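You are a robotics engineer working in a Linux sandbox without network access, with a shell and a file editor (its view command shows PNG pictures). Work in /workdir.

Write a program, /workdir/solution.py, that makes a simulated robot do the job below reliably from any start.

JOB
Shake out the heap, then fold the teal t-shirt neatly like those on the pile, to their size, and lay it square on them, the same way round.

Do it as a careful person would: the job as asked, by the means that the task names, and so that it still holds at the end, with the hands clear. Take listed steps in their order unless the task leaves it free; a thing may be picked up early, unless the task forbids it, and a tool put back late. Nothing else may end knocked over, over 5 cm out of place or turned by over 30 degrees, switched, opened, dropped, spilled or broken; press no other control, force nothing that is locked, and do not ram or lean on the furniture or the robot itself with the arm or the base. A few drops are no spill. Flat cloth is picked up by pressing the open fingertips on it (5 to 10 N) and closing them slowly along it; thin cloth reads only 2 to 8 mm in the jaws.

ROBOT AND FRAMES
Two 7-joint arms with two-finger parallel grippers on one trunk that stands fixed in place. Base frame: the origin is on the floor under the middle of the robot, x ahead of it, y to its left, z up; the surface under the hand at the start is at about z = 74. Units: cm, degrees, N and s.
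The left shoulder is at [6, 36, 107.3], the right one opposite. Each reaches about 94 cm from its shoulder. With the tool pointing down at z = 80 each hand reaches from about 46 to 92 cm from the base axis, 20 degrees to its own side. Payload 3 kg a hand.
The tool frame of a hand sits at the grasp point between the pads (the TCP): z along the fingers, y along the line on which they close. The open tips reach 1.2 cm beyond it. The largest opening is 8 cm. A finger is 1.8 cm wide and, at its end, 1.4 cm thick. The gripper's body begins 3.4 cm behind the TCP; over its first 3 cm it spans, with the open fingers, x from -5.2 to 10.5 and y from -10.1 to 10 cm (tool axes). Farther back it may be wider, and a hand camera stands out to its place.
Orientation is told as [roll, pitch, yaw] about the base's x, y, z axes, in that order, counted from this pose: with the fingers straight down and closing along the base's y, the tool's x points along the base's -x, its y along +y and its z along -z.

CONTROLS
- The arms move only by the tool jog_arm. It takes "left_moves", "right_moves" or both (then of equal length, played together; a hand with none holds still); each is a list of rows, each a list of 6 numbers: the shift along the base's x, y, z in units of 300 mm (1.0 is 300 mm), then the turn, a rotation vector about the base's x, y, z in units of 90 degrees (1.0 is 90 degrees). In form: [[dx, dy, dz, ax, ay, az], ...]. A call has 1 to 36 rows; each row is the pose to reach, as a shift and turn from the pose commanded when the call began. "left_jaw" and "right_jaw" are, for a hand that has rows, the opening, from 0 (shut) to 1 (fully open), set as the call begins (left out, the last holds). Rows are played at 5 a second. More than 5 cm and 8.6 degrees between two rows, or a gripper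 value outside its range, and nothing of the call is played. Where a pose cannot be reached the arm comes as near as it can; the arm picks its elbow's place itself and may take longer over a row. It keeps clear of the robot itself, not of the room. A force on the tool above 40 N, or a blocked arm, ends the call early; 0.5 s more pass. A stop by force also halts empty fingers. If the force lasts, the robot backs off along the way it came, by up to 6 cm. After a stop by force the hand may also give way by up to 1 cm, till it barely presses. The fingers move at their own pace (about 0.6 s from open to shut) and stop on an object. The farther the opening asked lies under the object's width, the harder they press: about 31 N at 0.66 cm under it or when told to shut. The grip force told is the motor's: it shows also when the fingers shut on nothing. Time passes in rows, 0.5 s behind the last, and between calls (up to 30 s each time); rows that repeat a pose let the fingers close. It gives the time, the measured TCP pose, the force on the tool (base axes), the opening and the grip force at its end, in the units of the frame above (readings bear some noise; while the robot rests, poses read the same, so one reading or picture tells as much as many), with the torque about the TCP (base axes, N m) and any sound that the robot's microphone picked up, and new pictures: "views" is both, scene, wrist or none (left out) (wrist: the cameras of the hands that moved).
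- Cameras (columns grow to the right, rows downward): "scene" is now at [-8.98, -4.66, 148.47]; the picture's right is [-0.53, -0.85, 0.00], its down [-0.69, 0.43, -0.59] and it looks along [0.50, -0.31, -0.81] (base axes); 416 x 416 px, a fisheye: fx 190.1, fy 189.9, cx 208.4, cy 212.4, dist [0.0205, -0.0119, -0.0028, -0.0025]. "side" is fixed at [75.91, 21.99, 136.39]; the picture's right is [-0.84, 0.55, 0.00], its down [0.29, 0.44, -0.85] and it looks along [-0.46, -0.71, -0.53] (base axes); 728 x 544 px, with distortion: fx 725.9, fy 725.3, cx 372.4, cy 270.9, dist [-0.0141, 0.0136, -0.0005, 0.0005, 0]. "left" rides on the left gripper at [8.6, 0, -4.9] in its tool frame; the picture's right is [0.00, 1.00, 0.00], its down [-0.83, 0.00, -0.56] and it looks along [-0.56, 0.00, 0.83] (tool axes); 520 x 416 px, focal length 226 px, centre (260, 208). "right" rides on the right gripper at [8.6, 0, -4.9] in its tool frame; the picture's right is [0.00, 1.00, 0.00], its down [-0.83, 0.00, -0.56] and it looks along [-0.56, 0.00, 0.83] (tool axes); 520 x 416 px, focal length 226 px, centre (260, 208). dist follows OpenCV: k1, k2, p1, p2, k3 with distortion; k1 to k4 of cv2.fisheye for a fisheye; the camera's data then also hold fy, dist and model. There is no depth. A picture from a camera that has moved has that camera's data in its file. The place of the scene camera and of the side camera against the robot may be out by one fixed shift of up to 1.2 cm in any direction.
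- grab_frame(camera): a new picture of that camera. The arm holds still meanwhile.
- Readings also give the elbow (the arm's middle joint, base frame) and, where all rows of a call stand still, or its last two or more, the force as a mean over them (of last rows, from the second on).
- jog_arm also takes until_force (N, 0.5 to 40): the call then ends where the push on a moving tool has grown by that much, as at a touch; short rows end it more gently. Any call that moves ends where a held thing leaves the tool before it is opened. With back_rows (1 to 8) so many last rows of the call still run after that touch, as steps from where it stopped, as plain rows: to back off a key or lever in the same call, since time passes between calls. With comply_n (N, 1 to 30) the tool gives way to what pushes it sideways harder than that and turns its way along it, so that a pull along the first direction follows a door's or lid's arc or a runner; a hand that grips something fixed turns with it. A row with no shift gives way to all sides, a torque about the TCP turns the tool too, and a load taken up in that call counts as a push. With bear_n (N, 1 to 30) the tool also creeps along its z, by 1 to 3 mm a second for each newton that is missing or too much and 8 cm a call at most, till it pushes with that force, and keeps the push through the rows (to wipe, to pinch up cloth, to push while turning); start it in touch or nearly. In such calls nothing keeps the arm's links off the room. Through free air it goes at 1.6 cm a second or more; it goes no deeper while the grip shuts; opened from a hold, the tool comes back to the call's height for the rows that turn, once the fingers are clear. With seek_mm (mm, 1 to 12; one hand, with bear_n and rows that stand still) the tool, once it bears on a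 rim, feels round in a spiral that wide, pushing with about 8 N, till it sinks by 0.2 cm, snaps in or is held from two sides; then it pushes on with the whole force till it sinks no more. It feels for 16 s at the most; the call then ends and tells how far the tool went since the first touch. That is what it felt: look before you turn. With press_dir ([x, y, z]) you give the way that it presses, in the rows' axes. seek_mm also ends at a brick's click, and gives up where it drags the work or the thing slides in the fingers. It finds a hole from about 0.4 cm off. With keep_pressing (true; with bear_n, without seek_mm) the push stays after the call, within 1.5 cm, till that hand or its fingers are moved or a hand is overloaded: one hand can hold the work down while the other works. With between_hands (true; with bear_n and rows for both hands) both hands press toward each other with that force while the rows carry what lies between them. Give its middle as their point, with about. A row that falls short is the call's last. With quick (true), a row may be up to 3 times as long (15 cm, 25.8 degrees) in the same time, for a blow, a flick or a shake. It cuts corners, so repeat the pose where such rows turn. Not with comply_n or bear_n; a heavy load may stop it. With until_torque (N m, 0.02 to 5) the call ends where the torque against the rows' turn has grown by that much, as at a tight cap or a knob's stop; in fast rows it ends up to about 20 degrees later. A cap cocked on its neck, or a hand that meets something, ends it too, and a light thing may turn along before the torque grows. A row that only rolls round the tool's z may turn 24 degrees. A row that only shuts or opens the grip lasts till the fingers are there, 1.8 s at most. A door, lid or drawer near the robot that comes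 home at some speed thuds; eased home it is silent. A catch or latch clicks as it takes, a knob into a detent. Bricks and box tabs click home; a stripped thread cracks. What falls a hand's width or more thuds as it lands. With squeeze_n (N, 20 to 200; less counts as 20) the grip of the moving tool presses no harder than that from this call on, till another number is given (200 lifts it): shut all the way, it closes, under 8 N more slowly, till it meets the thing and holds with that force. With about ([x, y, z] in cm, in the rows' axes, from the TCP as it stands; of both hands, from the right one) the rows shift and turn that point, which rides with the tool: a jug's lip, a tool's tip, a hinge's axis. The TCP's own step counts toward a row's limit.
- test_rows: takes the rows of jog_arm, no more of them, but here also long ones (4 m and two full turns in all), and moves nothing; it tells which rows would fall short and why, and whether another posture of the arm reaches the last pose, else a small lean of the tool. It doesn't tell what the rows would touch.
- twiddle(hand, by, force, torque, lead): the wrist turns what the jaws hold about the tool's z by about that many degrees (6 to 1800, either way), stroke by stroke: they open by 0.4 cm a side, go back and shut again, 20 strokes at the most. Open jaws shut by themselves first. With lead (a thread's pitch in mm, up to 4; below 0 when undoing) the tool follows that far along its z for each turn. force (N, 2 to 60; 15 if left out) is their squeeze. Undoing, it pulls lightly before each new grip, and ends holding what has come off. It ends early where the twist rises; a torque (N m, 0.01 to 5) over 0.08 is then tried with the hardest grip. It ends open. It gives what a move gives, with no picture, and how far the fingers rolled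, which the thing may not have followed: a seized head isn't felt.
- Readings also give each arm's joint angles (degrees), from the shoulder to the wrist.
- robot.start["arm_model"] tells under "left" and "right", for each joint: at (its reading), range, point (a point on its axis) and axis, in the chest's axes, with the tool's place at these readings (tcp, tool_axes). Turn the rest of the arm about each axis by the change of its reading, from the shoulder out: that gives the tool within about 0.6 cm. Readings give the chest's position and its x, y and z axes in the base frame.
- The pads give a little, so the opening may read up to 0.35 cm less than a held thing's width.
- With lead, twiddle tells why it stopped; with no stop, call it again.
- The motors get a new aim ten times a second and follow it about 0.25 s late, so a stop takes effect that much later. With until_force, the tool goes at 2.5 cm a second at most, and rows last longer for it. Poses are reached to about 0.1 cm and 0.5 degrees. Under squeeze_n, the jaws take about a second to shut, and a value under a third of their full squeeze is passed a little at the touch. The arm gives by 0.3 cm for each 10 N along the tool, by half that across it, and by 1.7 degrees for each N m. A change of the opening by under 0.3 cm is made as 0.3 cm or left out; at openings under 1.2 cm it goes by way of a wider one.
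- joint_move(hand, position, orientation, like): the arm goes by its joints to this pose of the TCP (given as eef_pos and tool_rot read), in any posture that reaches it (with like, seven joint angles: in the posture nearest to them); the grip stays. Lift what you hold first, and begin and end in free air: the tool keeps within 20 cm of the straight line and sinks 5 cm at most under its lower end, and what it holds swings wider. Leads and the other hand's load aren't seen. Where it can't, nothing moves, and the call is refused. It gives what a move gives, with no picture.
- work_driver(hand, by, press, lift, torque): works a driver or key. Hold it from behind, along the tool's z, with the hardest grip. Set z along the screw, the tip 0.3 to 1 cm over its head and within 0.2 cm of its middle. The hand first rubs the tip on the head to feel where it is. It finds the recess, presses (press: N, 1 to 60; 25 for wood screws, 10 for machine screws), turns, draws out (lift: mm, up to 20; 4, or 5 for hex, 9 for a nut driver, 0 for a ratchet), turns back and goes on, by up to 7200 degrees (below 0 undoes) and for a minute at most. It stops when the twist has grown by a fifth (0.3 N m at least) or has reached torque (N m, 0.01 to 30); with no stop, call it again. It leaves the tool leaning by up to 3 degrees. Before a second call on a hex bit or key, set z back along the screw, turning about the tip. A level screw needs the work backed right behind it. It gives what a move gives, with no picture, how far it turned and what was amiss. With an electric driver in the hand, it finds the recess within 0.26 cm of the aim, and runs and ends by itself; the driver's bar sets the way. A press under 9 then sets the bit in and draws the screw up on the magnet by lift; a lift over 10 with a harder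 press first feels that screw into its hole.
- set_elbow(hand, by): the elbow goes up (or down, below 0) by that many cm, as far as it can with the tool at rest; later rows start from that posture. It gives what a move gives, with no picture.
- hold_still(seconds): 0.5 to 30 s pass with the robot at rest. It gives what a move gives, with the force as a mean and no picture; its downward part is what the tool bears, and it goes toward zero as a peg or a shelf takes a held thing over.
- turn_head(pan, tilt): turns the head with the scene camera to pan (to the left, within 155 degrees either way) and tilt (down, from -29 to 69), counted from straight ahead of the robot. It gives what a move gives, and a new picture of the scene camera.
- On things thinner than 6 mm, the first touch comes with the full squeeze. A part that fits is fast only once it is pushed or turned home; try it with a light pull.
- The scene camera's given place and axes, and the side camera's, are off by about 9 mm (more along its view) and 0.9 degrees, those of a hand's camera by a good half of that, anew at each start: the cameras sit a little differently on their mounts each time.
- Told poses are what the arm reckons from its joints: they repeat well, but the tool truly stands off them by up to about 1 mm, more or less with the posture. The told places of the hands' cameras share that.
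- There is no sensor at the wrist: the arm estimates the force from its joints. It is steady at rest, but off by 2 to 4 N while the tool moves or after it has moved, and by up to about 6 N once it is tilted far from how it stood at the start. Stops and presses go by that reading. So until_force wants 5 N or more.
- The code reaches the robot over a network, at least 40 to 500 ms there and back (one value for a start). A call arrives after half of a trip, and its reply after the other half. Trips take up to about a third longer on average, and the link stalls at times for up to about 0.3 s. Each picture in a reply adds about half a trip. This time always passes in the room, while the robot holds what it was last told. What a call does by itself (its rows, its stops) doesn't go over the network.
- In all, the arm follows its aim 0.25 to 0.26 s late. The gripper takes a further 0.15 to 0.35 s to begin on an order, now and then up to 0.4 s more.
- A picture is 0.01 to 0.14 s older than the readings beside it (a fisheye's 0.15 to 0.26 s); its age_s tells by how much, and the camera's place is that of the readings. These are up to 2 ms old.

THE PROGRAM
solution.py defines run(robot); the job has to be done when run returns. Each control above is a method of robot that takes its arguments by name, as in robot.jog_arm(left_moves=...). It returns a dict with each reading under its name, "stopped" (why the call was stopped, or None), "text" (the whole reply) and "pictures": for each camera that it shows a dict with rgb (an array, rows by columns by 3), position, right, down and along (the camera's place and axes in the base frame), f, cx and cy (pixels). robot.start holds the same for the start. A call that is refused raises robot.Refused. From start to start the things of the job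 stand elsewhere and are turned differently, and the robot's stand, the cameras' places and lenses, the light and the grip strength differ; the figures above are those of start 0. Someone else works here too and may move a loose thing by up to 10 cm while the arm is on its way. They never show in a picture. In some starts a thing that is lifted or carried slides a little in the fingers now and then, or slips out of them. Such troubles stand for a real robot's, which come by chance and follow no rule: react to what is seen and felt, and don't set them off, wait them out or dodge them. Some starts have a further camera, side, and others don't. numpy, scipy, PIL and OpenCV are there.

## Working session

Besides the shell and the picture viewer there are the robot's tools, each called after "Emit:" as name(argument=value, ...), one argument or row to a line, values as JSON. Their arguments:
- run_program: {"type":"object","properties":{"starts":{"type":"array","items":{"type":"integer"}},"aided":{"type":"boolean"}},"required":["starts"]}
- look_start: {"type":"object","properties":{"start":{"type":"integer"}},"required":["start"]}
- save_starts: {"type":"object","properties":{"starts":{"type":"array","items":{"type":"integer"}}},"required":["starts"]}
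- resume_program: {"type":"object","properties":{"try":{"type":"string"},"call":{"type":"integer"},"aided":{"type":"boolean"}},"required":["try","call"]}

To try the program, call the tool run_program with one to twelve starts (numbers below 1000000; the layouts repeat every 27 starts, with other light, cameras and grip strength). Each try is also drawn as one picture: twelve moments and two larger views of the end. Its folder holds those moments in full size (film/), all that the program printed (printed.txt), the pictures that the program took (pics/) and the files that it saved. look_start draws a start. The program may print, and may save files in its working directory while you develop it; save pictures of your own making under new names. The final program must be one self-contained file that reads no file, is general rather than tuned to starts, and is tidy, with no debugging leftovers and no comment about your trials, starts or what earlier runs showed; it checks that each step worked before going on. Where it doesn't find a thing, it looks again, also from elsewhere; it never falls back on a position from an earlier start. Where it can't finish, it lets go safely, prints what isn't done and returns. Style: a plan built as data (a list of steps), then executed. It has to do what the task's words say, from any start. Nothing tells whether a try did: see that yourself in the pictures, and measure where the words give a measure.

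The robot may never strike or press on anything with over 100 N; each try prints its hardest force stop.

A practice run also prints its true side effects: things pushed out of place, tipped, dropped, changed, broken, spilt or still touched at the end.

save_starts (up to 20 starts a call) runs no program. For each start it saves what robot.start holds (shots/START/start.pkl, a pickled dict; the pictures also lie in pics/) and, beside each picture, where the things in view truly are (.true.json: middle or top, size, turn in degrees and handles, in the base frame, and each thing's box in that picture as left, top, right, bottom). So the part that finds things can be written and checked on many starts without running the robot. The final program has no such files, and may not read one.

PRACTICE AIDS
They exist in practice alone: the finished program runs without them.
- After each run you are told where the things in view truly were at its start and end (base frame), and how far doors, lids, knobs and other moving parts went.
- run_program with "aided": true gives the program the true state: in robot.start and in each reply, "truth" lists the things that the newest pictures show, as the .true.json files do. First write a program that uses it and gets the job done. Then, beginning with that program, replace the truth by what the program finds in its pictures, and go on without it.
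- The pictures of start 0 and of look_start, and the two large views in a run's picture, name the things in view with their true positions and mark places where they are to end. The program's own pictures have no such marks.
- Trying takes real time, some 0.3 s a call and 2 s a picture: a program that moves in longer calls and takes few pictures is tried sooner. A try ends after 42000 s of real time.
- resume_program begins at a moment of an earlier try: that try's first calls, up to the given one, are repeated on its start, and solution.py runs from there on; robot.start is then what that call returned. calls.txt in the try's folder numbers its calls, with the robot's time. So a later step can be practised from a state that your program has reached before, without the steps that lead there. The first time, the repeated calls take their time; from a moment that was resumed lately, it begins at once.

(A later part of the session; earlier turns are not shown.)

```bash
cd /workdir && for k in 208 204 6 14; do echo == $k; grep -v "^    [TP]" runs/034_start$k/log.txt | awk '/STEP fold_across/{p=1} p&&n++<34' | cut -c1-210 | sed 's/F\[[^]]*\]//g' | grep -v "^  >" | head -$([ $k = 208 ] && echo 30 || echo 9); done
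```

```text
== 208
STEP fold_across
#43 pinch<fold_across t=160.9 w=17  | l [36.3, -42.97, 79.75]  o8.0 | r [71.37, -38.16, 78.55]  o8.0
      J [67.8, 83.9, 16.6, 26.7, -40.3, 59.6, 67.2] e[ 16.   5. 103.] [-30.1, 44.6, 26.7, 108.6, -38.1, 22.8, 12.2] e[ 32. -46. 125.]
   SHORT ['left hand out of reach, approached as far as the arm can: row 11 (row 11: the arm is stretched; short by 1.1 cm and 0.0 degrees)']
#44 pinch<fold_across t=162.5 w=73  | l [36.21, -42.87, 78.62]  o8.0 | r [71.42, -38.16, 76.69]  o8.0
      J [69.2, 84.6, 11.4, 26.6, -35.2, 58.1, 66.6] e[ 16.   5. 102.] [-28.8, 46.9, 25.1, 107.5, -39.2, 21.5, 13.0] e[ 32. -47. 124.]
   SHORT ['left hand out of reach, approached as far as the arm can: row 1 (row 1: the arm is stretched; short by 2.0 cm and 0.0 degrees)']
#45 pinch<fold_across:press t=163.3 w=59  | l [36.17, -42.84, 78.42]  o8.0 | r [71.55, -38.19, 76.34]  o8.0
      J [69.3, 84.9, 11.1, 26.3, -35.0, 58.0, 66.6] e[ 16.   5. 102.] [-28.6, 47.4, 24.8, 107.0, -39.3, 21.3, 13.0] e[ 32. -46. 123.]
   SHORT ['left hand out of reach, approached as far as the arm can: row 1 (row 1: the arm is stretched; short by 0.0 cm and 0.0 degrees)']
#46 pinch<fold_across:shut t=166.3 w=239  | l [36.28, -42.8, 78.35]  o0.0 | r [71.79, -38.15, 75.76]  o0.77
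      J [69.4, 85.1, 10.7, 26.1, -34.5, 57.9, 66.4] e[ 16.   5. 102.] [-27.5, 48.2, 23.9, 106.1, -39.5, 21.0, 13.5] e[ 33. -46. 123.]
#47 pinch<fold_across:press t=168.0 w=76  | l [36.37, -42.78, 78.16]  o8.0 | r [71.79, -38.15, 75.76]  o0.77
      J [69.5, 85.2, 10.1, 26.1, -34.1, 57.5, 66.4] e[ 16.   5. 102.] [-27.5, 48.2, 23.9, 106.1, -39.5, 21.0, 13.5] e[ 33. -46. 123.]
   SHORT ['left hand out of reach, approached as far as the arm can: row 1 (row 1: the arm is stretched; short by 0.0 cm and 0.0 degrees)']
#48 pinch<fold_across t=169.3 w=76  | l [37.04, -42.77, 79.69]  o8.0 | r [71.78, -38.14, 75.76]  o0.75
      J [70.1, 84.0, 6.2, 26.0, -29.0, 58.3, 64.9] e[ 16.   5. 102.] [-27.5, 48.2, 23.9, 106.1, -39.5, 21.0, 13.5] e[ 33. -46. 123.]
   SHORT ['left hand out of reach, approached as far as the arm can: row 3 (row 3: the arm is stretched; short by 1.0 cm and 0.0 degrees)']
#49 pinch<fold_across t=170.6 w=118  | l [37.16, -42.68, 79.28]  o8.0 | r [71.78, -38.14, 75.76]  o0.75
      J [70.5, 83.0, 3.7, 28.3, -26.5, 56.7, 64.3] e[ 16.   5. 103.] [-27.5, 48.2, 23.9, 106.1, -39.5, 21.0, 13.5] e[ 33. -46. 123.]
   SHORT ['left hand out of reach, approached as far as the arm can: row 2 (row 2: the arm is stretched; short by 0.8 cm and 0.0 degrees)']
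#50 pinch<fold_across t=171.4 w=73  | l [37.24, -42.66, 79.13]  o8.0 | r [71.78, -38.14, 75.76]  o0.75
      J [70.7, 83.8, 3.2, 27.0, -26.1, 57.0, 64.6] e[ 16.   5. 103.] [-27.5, 48.2, 23.9, 106.1, -39.5, 21.0, 13.5] e[ 33. -46. 123.]
   SHORT ['left hand out of reach, approached as far as the arm can: row 1 (row 1: the arm is stretched; short by 2.6 cm and 0.0 degrees)']
#51 pinch<fold_across t=172.4 w=96  | l [37.28, -42.59, 78.79]  o8.0 | r [71.78, -38.14, 75.76]  o0.75
      J [72.5, 83.3, -3.3, 28.6, -19.1, 55.6, 63.6] e[ 16.   5. 103.] [-27.5, 48.2, 23.9, 106.1, -39.5, 21.0, 13.5] e[ 33. -46. 123.]
   SHORT ['left hand out of reach, approached as far as the arm can: row 1 (row 1: the arm is stretched; short by 2.3 cm and 0.0 degrees)']
#52 pinch<fold_across:press t=173.2 w=40  | l [37.31, -42.53, 78.55]  o8.0 | r [71.78, -38.14, 75.76]  o0.75
      J [72.3, 84.5, -3.1, 26.8, -19.2, 56.2, 63.4] e[ 16.   5. 102.] [-27.5, 48.2, 23.9, 106.1, -39.5, 21.0, 13.5] e[ 33. -46. 123.]
   SHORT ['left hand out of reach, approached as far as the arm can: row 1 (row 1: the arm is stretched; short by 0.0 cm and 0.0 degrees)']
== 204
STEP fold_across
#86 pinch<fold_across t=293.0 w=9  | l [37.15, -30.26, 89.3]  o8.01 | r [69.61, -38.84, 89.1]  o7.95
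      J [101.1, 49.2, -42.6, 90.0, 26.5, 43.3, 40.7] e[  6.   8. 123.] [-130.2, -43.0, 122.7, 111.1, 54.1, 46.0, -42.8] e[ 27. -21. 127.]
   SHORT ['left hand out of reach, approached as far as the arm can: row 7 (row 7: the arm would meet the other arm; short by 2.4 cm and 1.0 degrees)']
#87 clear_elbow<pinch:set_elbow t=294.7 w=3  | l [37.17, -30.26, 89.3]  o8.01 | r [69.62, -38.89, 89.13]  o7.95
      J [101.1, 49.2, -42.6, 90.0, 26.5, 43.3, 40.7] e[  6.   8. 123.] [-162.4, -26.9, 159.3, 114.4, 19.5, 32.9, -22.5] e[ 27. -32. 132.]
#88 pinch<fold_across t=296.7 w=24  | l [36.79, -39.76, 76.64]  o8.01 | r [72.08, -36.21, 76.62]  o7.95
      J [90.7, 78.1, -38.6, 53.2, 25.3, 45.5, 51.3] e[ 11.   4. 108.] [-149.8, -49.6, 149.8, 104.4, 53.0, 27.4, -42.7] e[ 33. -25. 122.]
#89 pinch<fold_across:press t=299.0 w=81  | l [37.28, -40.13, 75.46]  o7.98 | r [72.39, -36.24, 75.63]  o7.95
== 6
STEP fold_across
#54 pinch<fold_across t=181.0 w=29  | l [39.68, -28.71, 76.67]  o7.96 | r [75.06, -31.04, 76.63]  o7.97
      J [109.5, 83.2, -66.7, 79.6, 70.8, 58.4, 34.8] e[  3.   4. 108.] [-135.3, -61.4, 134.9, 95.7, 64.2, 37.6, -29.6] e[ 32. -19. 117.]
#55 pinch<fold_across:press t=183.2 w=146  | l [39.91, -28.8, 75.63]  o7.96 | r [75.36, -31.08, 75.73]  o7.97
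      J [108.5, 84.0, -65.8, 78.4, 70.9, 57.5, 35.0] e[  3.   3. 107.] [-136.1, -62.7, 135.5, 94.2, 64.8, 37.3, -29.7] e[ 32. -19. 117.]
#56 pinch<fold_across:shut t=188.8 w=504  | l [39.99, -28.8, 75.62]  o0.44 | r [75.4, -31.07, 75.75]  o0.88
      J [108.1, 83.6, -65.4, 78.3, 70.6, 57.3, 34.9] e[  3.   3. 107.] [-136.1, -62.7, 135.6, 94.3, 65.4, 37.0, -30.1] e[ 32. -19. 117.]
#57 fold_across t=191.6 w=229  | l [38.51, -37.42, 94.98]  o0.42 | r [74.68, -41.16, 96.44]  o0.87
      J [85.3, 44.5, -23.7, 84.0, 32.3, 28.4, 45.8] e[ 12.   9. 125.] [-143.6, -38.8, 126.5, 99.0, 59.8, 59.2, -35.9] e[ 29. -27. 129.]
== 14
STEP fold_across
#65 pinch<fold_across t=215.3 w=6  | l [37.73, -26.04, 90.38]  o8.01 | r [70.24, -36.91, 89.28]  o8.01
      J [121.4, 92.5, -94.0, 92.5, 88.1, 82.8, 21.7] e[ -4.   5. 106.] [-134.7, -38.3, 130.3, 110.6, 45.3, 42.1, -35.2] e[ 27. -23. 129.]
   SHORT ['left hand out of reach, approached as far as the arm can: row 7 (row 7: the arm would meet the other arm; short by 5.1 cm and 3.0 degrees)']
#66 clear_elbow<pinch:set_elbow t=216.7 w=2  | l [37.83, -26.03, 90.42]  o8.01 | r [70.34, -36.92, 89.11]  o8.01
      J [121.5, 92.4, -94.0, 92.7, 88.2, 82.6, 21.5] e[ -4.   5. 106.] [-153.9, -29.4, 152.1, 112.5, 25.2, 34.5, -23.4] e[ 27. -30. 131.]
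#67 pinch<fold_across t=219.8 w=22  | l [37.41, -37.51, 76.65]  o8.01 | r [72.71, -34.57, 76.62]  o8.01
      J [95.5, 79.2, -48.0, 57.5, 39.5, 50.3, 49.9] e[  9.   4. 108.] [-143.8, -52.9, 144.2, 102.4, 58.4, 30.7, -42.4] e[ 32. -23. 121.]
#68 pinch<fold_across:press t=221.9 w=57  | l [37.7, -37.71, 75.64]  o8.01 | r [73.05, -34.6, 75.71]  o8.01
```

```bash
cd /workdir && python tools/story.py 034 7 212 208 204 6 14 | grep -v "locate_tips\|lowest\|locate_collar (" | cut -c1-140
```

```text
===== 7
  9 pinch<pick_up:shut [ 40.  24. 116.] 7.96 [ 53. -52.  75.] 0.7
  10 hang_up R s0+2 0.7 L h0+32 7.96 span 65 drops [71. 48.  2. 58. 24.]
  14 catch_corner:shut R s0+2 0.7 L h0+5 0.39 span 67 drops [70. 48.  2. 59. 24.]
  20 pinch<spread:shut [ 36. -18.  92.] 0.39 [ 56. -59.  75.] 0.62
    22 > tauten 57.4
    24 > locate_chest ['([ 55.5 -72.9],-93.2)', False]
  27 pinch<spread:shut [ 39. -13.  79.] 0.39 [ 38. -64.  75.] 0.51
  29 tauten<lay_sideways STOP [ 35. -12. 134.] [ 19. -64. 129.]
    29 > tauten 54.9
    31 > locate_chest ['([ 57.6 -73.3],-92.6)', False]
  34 pinch<spread:shut [ 41. -14.  79.] 0.51 [ 40. -65.  75.] 0.43
  36 tauten<lay_sideways STOP [ 35. -12. 134.] [ 19. -65. 129.]
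    36 > tauten 55.1
    38 > locate_chest ['([ 58.5 -72.2],-87.6)', True]
  42 pinch<fold_across:shut [ 38. -37.  76.] 0.43 [ 73. -36.  76.] 0.7
    45 > locate_chest ['([ 57.6 -51.1],-93.7)', True]
  48 pinch<lift_by_side:shut [ 45. -19.  80.] 0.82 [ 44. -41.  76.] 0.82
    65 PRINT Trying to check that it lies neatly: the shirt is creased.
  73 pinch<pick_up:shut [ 40.  24. 116.] 3.55 [ 70. -16.  79.] 0.59
  74 hang_up R nk+4 0.55 L s1+31 3.55 span 65 drops [73. 68. 28. 40.  2.]
  78 catch_corner:shut R nk+4 0.55 L h0+5 0.55 span 68 drops [72. 67. 28. 40.  2.]
    81 > locate_collar None
    82 > locate_collar None
    82 PRINT Trying to shake it out: no shoulder lies flat.
  89 pinch<pick_up:shut [ 40.  24. 116.] 3.63 [ 46. -73.  75.] 0.55
  90 hang_up R s0+4 0.55 L h0+35 3.63 span 65 drops [72. 47.  4. 62. 28.]
  94 catch_corner:shut R s0+4 0.55 L h0+5 0.2 span 67 drops [72. 48.  4. 62. 29.]
  100 pinch<spread:shut [ 36. -18.  92.] 0.2 [ 57. -55.  75.] 0.51
    102 > tauten 57.4
    104 > locate_chest ['([ 55.8 -73.2],-92.1)', True]
  107 pinch<fold_across:shut [ 38. -36.  76.] 0.43 [ 73. -38.  76.] 0.47
    110 > locate_chest ['([ 57.2 -51.2],-92.5)', True]
  113 pinch<lift_by_side:shut [ 45. -19.  80.] 0.7 [ 44. -41.  76.] 0.82
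    130 PRINT The shirt lies folded on the pile.
===== 212
  9 pinch<pick_up:shut [ 40.  24. 116.] 7.97 [ 53. -51.  76.] 0.64
  10 hang_up R s0+2 0.62 L h0+27 7.97 span 65 drops [71. 48.  2. 60. 25.]
  14 catch_corner:shut R s0+2 0.62 L h0+5 0.36 span 67 drops [72. 48.  2. 60. 25.]
  20 pinch<spread:shut [ 36. -18.  92.] 0.36 [ 57. -58.  76.] 0.43
    22 > tauten 57.4
    24 > locate_chest ['([ 56.5 -70.3],-91.2)', True]
  27 pinch<fold_across:shut [ 38. -34.  76.] 0.64 [ 74. -35.  76.] 0.44
    30 > locate_chest ['([ 57.2 -48.2],-92.6)', True]
  33 pinch<lift_by_side:shut [ 45. -17.  80.] 0.64 [ 44. -38.  76.] 0.72
    48 PRINT Trying to check that it lies neatly: forced redo.
  56 pinch<pick_up:shut [ 40.  24. 116.] 3.61 [ 72. -16.  79.] 0.54
  57 hang_up R nk+3 0.5 L s1+32 3.61 span 65 drops [73. 67. 27. 39.  1.]
  61 catch_corner:shut R nk+3 0.5 L h0+5 0.26 span 68 drops [73. 68. 27. 40.  1.]
    64 > locate_collar None
    65 > locate_collar None
    65 PRINT Trying to shake it out: no shoulder lies flat.
  72 pinch<pick_up:shut [ 40.  24. 116.] 3.55 [ 46. -76.  75.] 0.62
  73 hang_up R s0+4 0.54 L s1+35 3.55 span 65 drops [71. 46.  4. 62. 29.]
  77 catch_corner:shut R s0+4 0.54 L h0+4 0.38 span 66 drops [71. 47.  4. 62. 29.]
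  83 pinch<spread:shut [ 36. -18.  92.] 0.38 [ 53. -52.  75.] 0.5
    85 > tauten 57.3
    87 > locate_chest ['([ 56.1 -70.3],-94.5)', True]
  90 pinch<fold_across:shut [ 40. -33.  76.] 0.46 [ 75. -36.  76.] 0.62
    93 > locate_chest ['([ 58.8 -49.6],-93.0)', True]
  96 pinch<lift_by_side:shut [ 47. -17.  80.] 0.85 [ 46. -40.  76.] 0.61
    111 PRINT The shirt lies folded on the pile.
===== 208
  9 pinch<pick_up:shut [ 40.  24. 116.] 7.98 [ 53. -52.  75.] 0.7
  10 hang_up R s0+2 0.7 L h0+31 7.98 span 65 drops [71. 48.  2. 59. 25.]
  14 catch_corner:shut R s0+2 0.69 L h0+5 0.43 span 67 drops [71. 48.  2. 59. 25.]
  20 pinch<spread:shut [ 36. -18.  92.] 0.43 [ 57. -57.  75.] 0.79
  22 tauten<lay_sideways STOP [ 35. -13. 134.] [ 19. -66. 129.]
    22 > tauten 55.1
    24 > locate_chest ['([ 55.5 -74.8],-92.8)', False]
  27 pinch<spread:shut [ 39. -15.  79.] 0.86 [ 38. -66.  75.] 0.51
  29 tauten<lay_sideways STOP [ 35. -14. 134.] [ 19. -67. 129.]
    29 > tauten 55.4
    31 > locate_chest ['([ 58.1 -75. ],-95.3)', False]
  34 pinch<spread:shut [ 44. -15.  79.] 0.78 [ 41. -65.  75.] 0.0
  38 pinch<spread:shut [ 44. -15.  79.] 0.75 [ 42. -64.  75.] 0.62
  40 tauten<lay_sideways STOP [ 35. -13. 134.] [ 19. -65. 129.]
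    40 > tauten 53.8
    42 > locate_chest ['([ 61.8 -76.3],-80.1)', True]
  46 pinch<fold_across:shut [ 36. -43.  78.] 0.0 [ 72. -38.  76.] 0.77
  53 pinch<fold_across:shut [ 37. -42.  78.] 0.0 [ 72. -38.  76.] 0.75
    60 PRINT Trying to fold its hem under: an arm cannot reach where it should go.
  64 hang_up R h0+24 0.72 L nk+32 7.97 span 65 drops [23. 40. 49. 25. 36.]
  71 catch_corner:shut R h0+25 0.72 L s0+4 0.4 span 46 drops [25. 41. 49. 26. 38.]
    74 PRINT Trying to shake it out: the shirt was not held by two opposite corners.
  80 pinch<pick_up:shut [ 40.  24. 116.] 3.59 [ 49. -44.  76.] 0.68
  81 hang_up R nk+4 0.47 L s0+30 3.59 span 65 drops [65. 70. 38. 27.  0.]
  85 catch_corner:shut R nk+4 0.47 L h1+4 0.3 span 65 drops [65. 69. 38. 27.  0.]
    88 > locate_collar None
    89 > locate_collar None
    89 PRINT Trying to shake it out: no shoulder lies flat.
    90 PRINT practice stopped
===== 204
  9 pinch<pick_up:shut [ 40.  24. 116.] 8.01 [ 53. -51.  76.] 0.18
  10 hang_up R s0+3 0.18 L h1+32 8.01 span 65 drops [75. 52.  2. 68. 36.]
  14 catch_corner:shut R s0+3 0.18 L h0+5 0.39 span 71 drops [75. 53.  2. 68. 36.]
  22 pinch<pick_up:shut [ 40.  24. 116.] 3.6 [ 50. -54.  76.] 0.48
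  23 hang_up R s0+12 0.42 L h0+23 3.6 span 65 drops [49. 27. 11. 54. 35.]
  30 catch_corner:shut R s0+12 0.42 L s1+4 0.24 span 52 drops [51. 28. 12. 55. 35.]
    33 PRINT Trying to shake it out: the shirt was not held by two opposite corners.
  39 pinch<pick_up:shut [ 40.  24. 116.] 3.54 [ 53. -40.  76.] 0.21
  40 hang_up R h0+6 0.21 L s1+30 3.54 span 65 drops [ 5. 43. 73. 51. 65.]
  44 catch_corner:shut R h0+6 0.21 L s0+4 0.27 span 69 drops [ 5. 43. 73. 51. 65.]
    47 > locate_collar None
    48 > locate_collar None
    48 PRINT Trying to shake it out: no shoulder lies flat.
  55 pinch<pick_up:shut [ 40.  24. 116.] 3.54 [ 57. -64.  76.] 0.0
  59 pinch<pick_up:shut [ 40.  24. 116.] 3.54 [ 55. -63.  75.] 0.63
  60 hang_up R s1+7 0.6 L s0+31 3.54 span 65 drops [46. 68. 60.  6. 28.]
  64 catch_corner:shut R s1+6 0.6 L h1+5 0.24 span 65 drops [46. 68. 59.  6. 28.]
  70 pinch<spread:shut [ 36. -18.  92.] 0.21 [ 61. -57.  75.] 0.45
    72 > tauten 57.4
    74 > locate_chest ['([ 55.8 -71.9],-91.3)', False]
  77 pinch<spread:shut [ 38. -13.  79.] 0.66 [ 38. -64.  75.] 0.0
  81 pinch<spread:shut [ 37. -12.  79.] 0.66 [ 39. -62.  76.] 0.48
  83 tauten<lay_sideways STOP [ 35. -11. 134.] [ 18. -65. 129.]
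    83 > tauten 56.8
    85 > locate_chest ['([ 60.7 -73.1],-82.7)', True]
  90 pinch<fold_across:shut [ 37. -40.  76.] 0.15 [ 72. -36.  76.] 0.72
    97 PRINT Trying to fold its hem under: an arm cannot reach where it should go.
  98 hang_up R h0+26 0.69 L s0+28 8.01 span 37 drops [26. 32. 31. 26. 31.]
  99 hang_up R h0+26 0.69 L s0+28 8.01 span 37 drops [26. 32. 31. 26. 31.]
  100 hang_up R h0+26 0.69 L s0+28 8.01 span 37 drops [26. 32. 31. 26. 31.]
  101 hang_up R h0+26 0.69 L s0+28 8.01 span 37 drops [26. 32. 31. 26. 31.]
  102 hang_up R h0+26 0.69 L s0+28 8.01 span 37 drops [26. 32. 31. 26. 31.]
  103 hang_up R h0+26 0.69 L s0+28 8.01 span 37 drops [26. 32. 31. 26. 31.]
    103 PRINT Trying to hang the shirt from the right hand: an arm cannot reach where it should go.
  105 hang_up R h0+24 0.69 L nk+33 8.01 span 66 drops [22. 41. 49. 24. 35.]
  112 catch_corner:shut R h0+25 0.69 L s0+4 0.36 span 46 drops [25. 42. 48. 26. 37.]
    120 PRINT Trying to shake it out: an arm cannot reach where it should go.
    126 PRINT Trying to hang the shirt from the right hand: an arm cannot reach where it should go.
    132 PRINT Trying to hang the shirt from the right hand: an arm cannot reach where it should go.
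    138 PRINT Trying to hang the shirt from the right hand: an arm cannot reach where it should go.
    144 PRINT Trying to hang the shirt from the right hand: an arm cannot reach where it should go.
    145 PRINT practice stopped
===== 6
  9 pinch<pick_up:shut [ 40.  24. 116.] 7.97 [ 69. -35.  75.] 0.0
  13 pinch<pick_up:shut [ 40.  24. 116.] 7.97 [ 67. -36.  76.] 0.53
  14 hang_up R nk+10 0.39 L h0+32 7.97 span 65 drops [60. 60. 32. 34.  7.]
  21 catch_corner:shut R nk+11 0.39 L h1+4 0.34 span 57 drops [60. 60. 32. 34.  8.]
    24 PRINT Trying to shake it out: the shirt was not held by two opposite corners.
  30 pinch<pick_up:shut [ 40.  24. 116.] 3.62 [ 52. -53.  76.] 0.54
  31 hang_up R s1+4 0.53 L s0+31 3.62 span 65 drops [50. 75. 67. -4. 34.]
  35 catch_corner:shut R s1+4 0.53 L h1+4 0.31 span 72 drops [51. 74. 67. -4. 34.]
    38 > locate_collar None
  42 pinch<spread:shut [ 36. -18.  92.] 0.31 [ 61. -60.  75.] 0.54
    44 > tauten 57.3
    46 > locate_chest ['([ 56.  -67.6],-89.2)', False]
  49 pinch<spread:shut [36. -9. 79.] 0.32 [ 38. -60.  75.] 0.53
  51 tauten<lay_sideways STOP [ 35.  -6. 134.] [ 19. -60. 129.]
    51 > tauten 55.8
    53 > locate_chest ['([ 57.7 -66.8],-92.1)', True]
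  56 pinch<fold_across:shut [ 40. -29.  76.] 0.44 [ 75. -31.  76.] 0.88
    63 PRINT Trying to fold its hem under: an arm cannot reach where it should go.
  64 hang_up R s1+26 0.87 L s0+30 7.96 span 37 drops [26. 31. 31. 26. 31.]
  65 hang_up R s1+26 0.87 L s0+30 7.96 span 37 drops [26. 31. 31. 26. 31.]
  66 hang_up R s1+26 0.87 L s0+30 7.96 span 37 drops [26. 31. 31. 26. 31.]
  67 hang_up R s1+26 0.87 L s0+30 7.96 span 37 drops [26. 31. 31. 26. 31.]
  68 hang_up R s1+26 0.87 L s0+30 7.96 span 37 drops [26. 31. 31. 26. 31.]
  69 hang_up R s1+26 0.87 L s0+30 7.96 span 37 drops [26. 31. 31. 26. 31.]
    69 PRINT Trying to hang the shirt from the right hand: an arm cannot reach where it should go.
  71 hang_up R s1+24 0.82 L h1+30 7.96 span 66 drops [24. 49. 57. 24. 36.]
  78 catch_corner:shut R s1+25 0.82 L s0+3 0.37 span 54 drops [25. 50. 57. 24. 38.]
    86 PRINT Trying to shake it out: an arm cannot reach where it should go.
  93 pinch<pick_up:shut [ 40.  24. 116.] 3.57 [ 42. -54.  76.] 1.05
  94 hang_up R h0+4 0.92 L s0+25 3.57 span 65 drops [-4. 41. 57.  7. 20.]
  101 catch_corner:shut R h0+4 0.92 L s0+3 0.27 span 57 drops [-3. 42. 58.  8. 22.]
    104 PRINT Trying to shake it out: the shirt was not held by two opposite corners.
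    104 PRINT practice stopped
===== 14
  9 pinch<pick_up:shut [ 40.  24. 116.] 7.98 [ 66. -45.  76.] 0.28
  10 hang_up R nk+6 0.25 L h1+32 7.98 span 65 drops [59. 55. 23. 35.  4.]
  17 catch_corner:shut R nk+6 0.25 L h0+5 0.36 span 57 drops [59. 56. 24. 36.  5.]
    20 PRINT Trying to shake it out: the shirt was not held by two opposite corners.
  26 pinch<pick_up:shut [ 40.  24. 116.] 3.56 [ 52. -52.  78.] 0.0
  30 pinch<pick_up:shut [ 40.  24. 116.] 3.56 [ 50. -52.  76.] 0.0
  34 pinch<pick_up:shut [ 40.  24. 116.] 3.56 [ 48. -52.  75.] 0.56
  35 hang_up R s1+6 0.53 L h1+33 3.56 span 65 drops [48. 72. 64. -3. 32.]
  39 catch_corner:shut R s1+6 0.53 L h1+4 0.31 span 67 drops [48. 71. 64. -3. 32.]
  45 pinch<spread:shut [ 36. -18.  92.] 0.31 [ 60. -56.  75.] 0.45
    47 > tauten 57.4
    49 > locate_chest ['([ 56.  -67.8],-89.6)', False]
  52 pinch<spread:shut [36. -9. 80.] 0.5 [ 38. -60.  76.] 0.0
  56 pinch<spread:shut [36. -9. 80.] 0.5 [ 39. -58.  77.] 0.0
  60 pinch<spread:shut [36. -9. 80.] 0.5 [ 40. -57.  75.] 0.45
    62 > tauten 57.3
    64 > locate_chest ['([ 60.8 -72.3],-83.6)', True]
  69 pinch<fold_across:shut [ 38. -38.  76.] 0.62 [ 73. -35.  76.] 0.78
    80 PRINT Trying to fold its hem under: an arm cannot reach where it should go.
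  81 hang_up R h0+25 0.76 L s0+28 8.01 span 37 drops [24. 32. 31. 26. 32.]
  83 hang_up R h0+25 0.76 L s0+28 8.01 span 37 drops [24. 32. 31. 26. 32.]
  85 hang_up R h0+25 0.76 L s0+28 8.01 span 37 drops [24. 32. 31. 26. 32.]
  87 hang_up R h0+25 0.76 L s0+28 8.01 span 37 drops [24. 32. 31. 26. 32.]
  89 hang_up R h0+25 0.76 L s0+28 8.01 span 37 drops [24. 32. 31. 26. 32.]
  91 hang_up R h0+25 0.76 L s0+28 8.01 span 37 drops [24. 32. 31. 26. 32.]
    91 PRINT Trying to hang the shirt from the right hand: an arm cannot reach where it should go.
  93 hang_up R h0+23 0.73 L s0+29 8.01 span 66 drops [22. 46. 56. 25. 38.]
  100 catch_corner:shut R h0+24 0.73 L s0+4 0.25 span 53 drops [23. 47. 56. 26. 39.]
    108 PRINT Trying to shake it out: an arm cannot reach where it should go.
  115 pinch<pick_up:shut [ 40.  24. 116.] 3.64 [ 52. -50.  76.] 0.48
  116 hang_up R h1+4 0.45 L nk+34 3.64 span 65 drops [39. -1. 52. 74. 66.]
  120 catch_corner:shut R h1+4 0.45 L s1+5 0.25 span 70 drops [39. -1. 52. 74. 66.]
    123 > locate_collar None
    124 > locate_collar None
    124 PRINT Trying to shake it out: no shoulder lies flat.
    125 PRINT practice stopped
```

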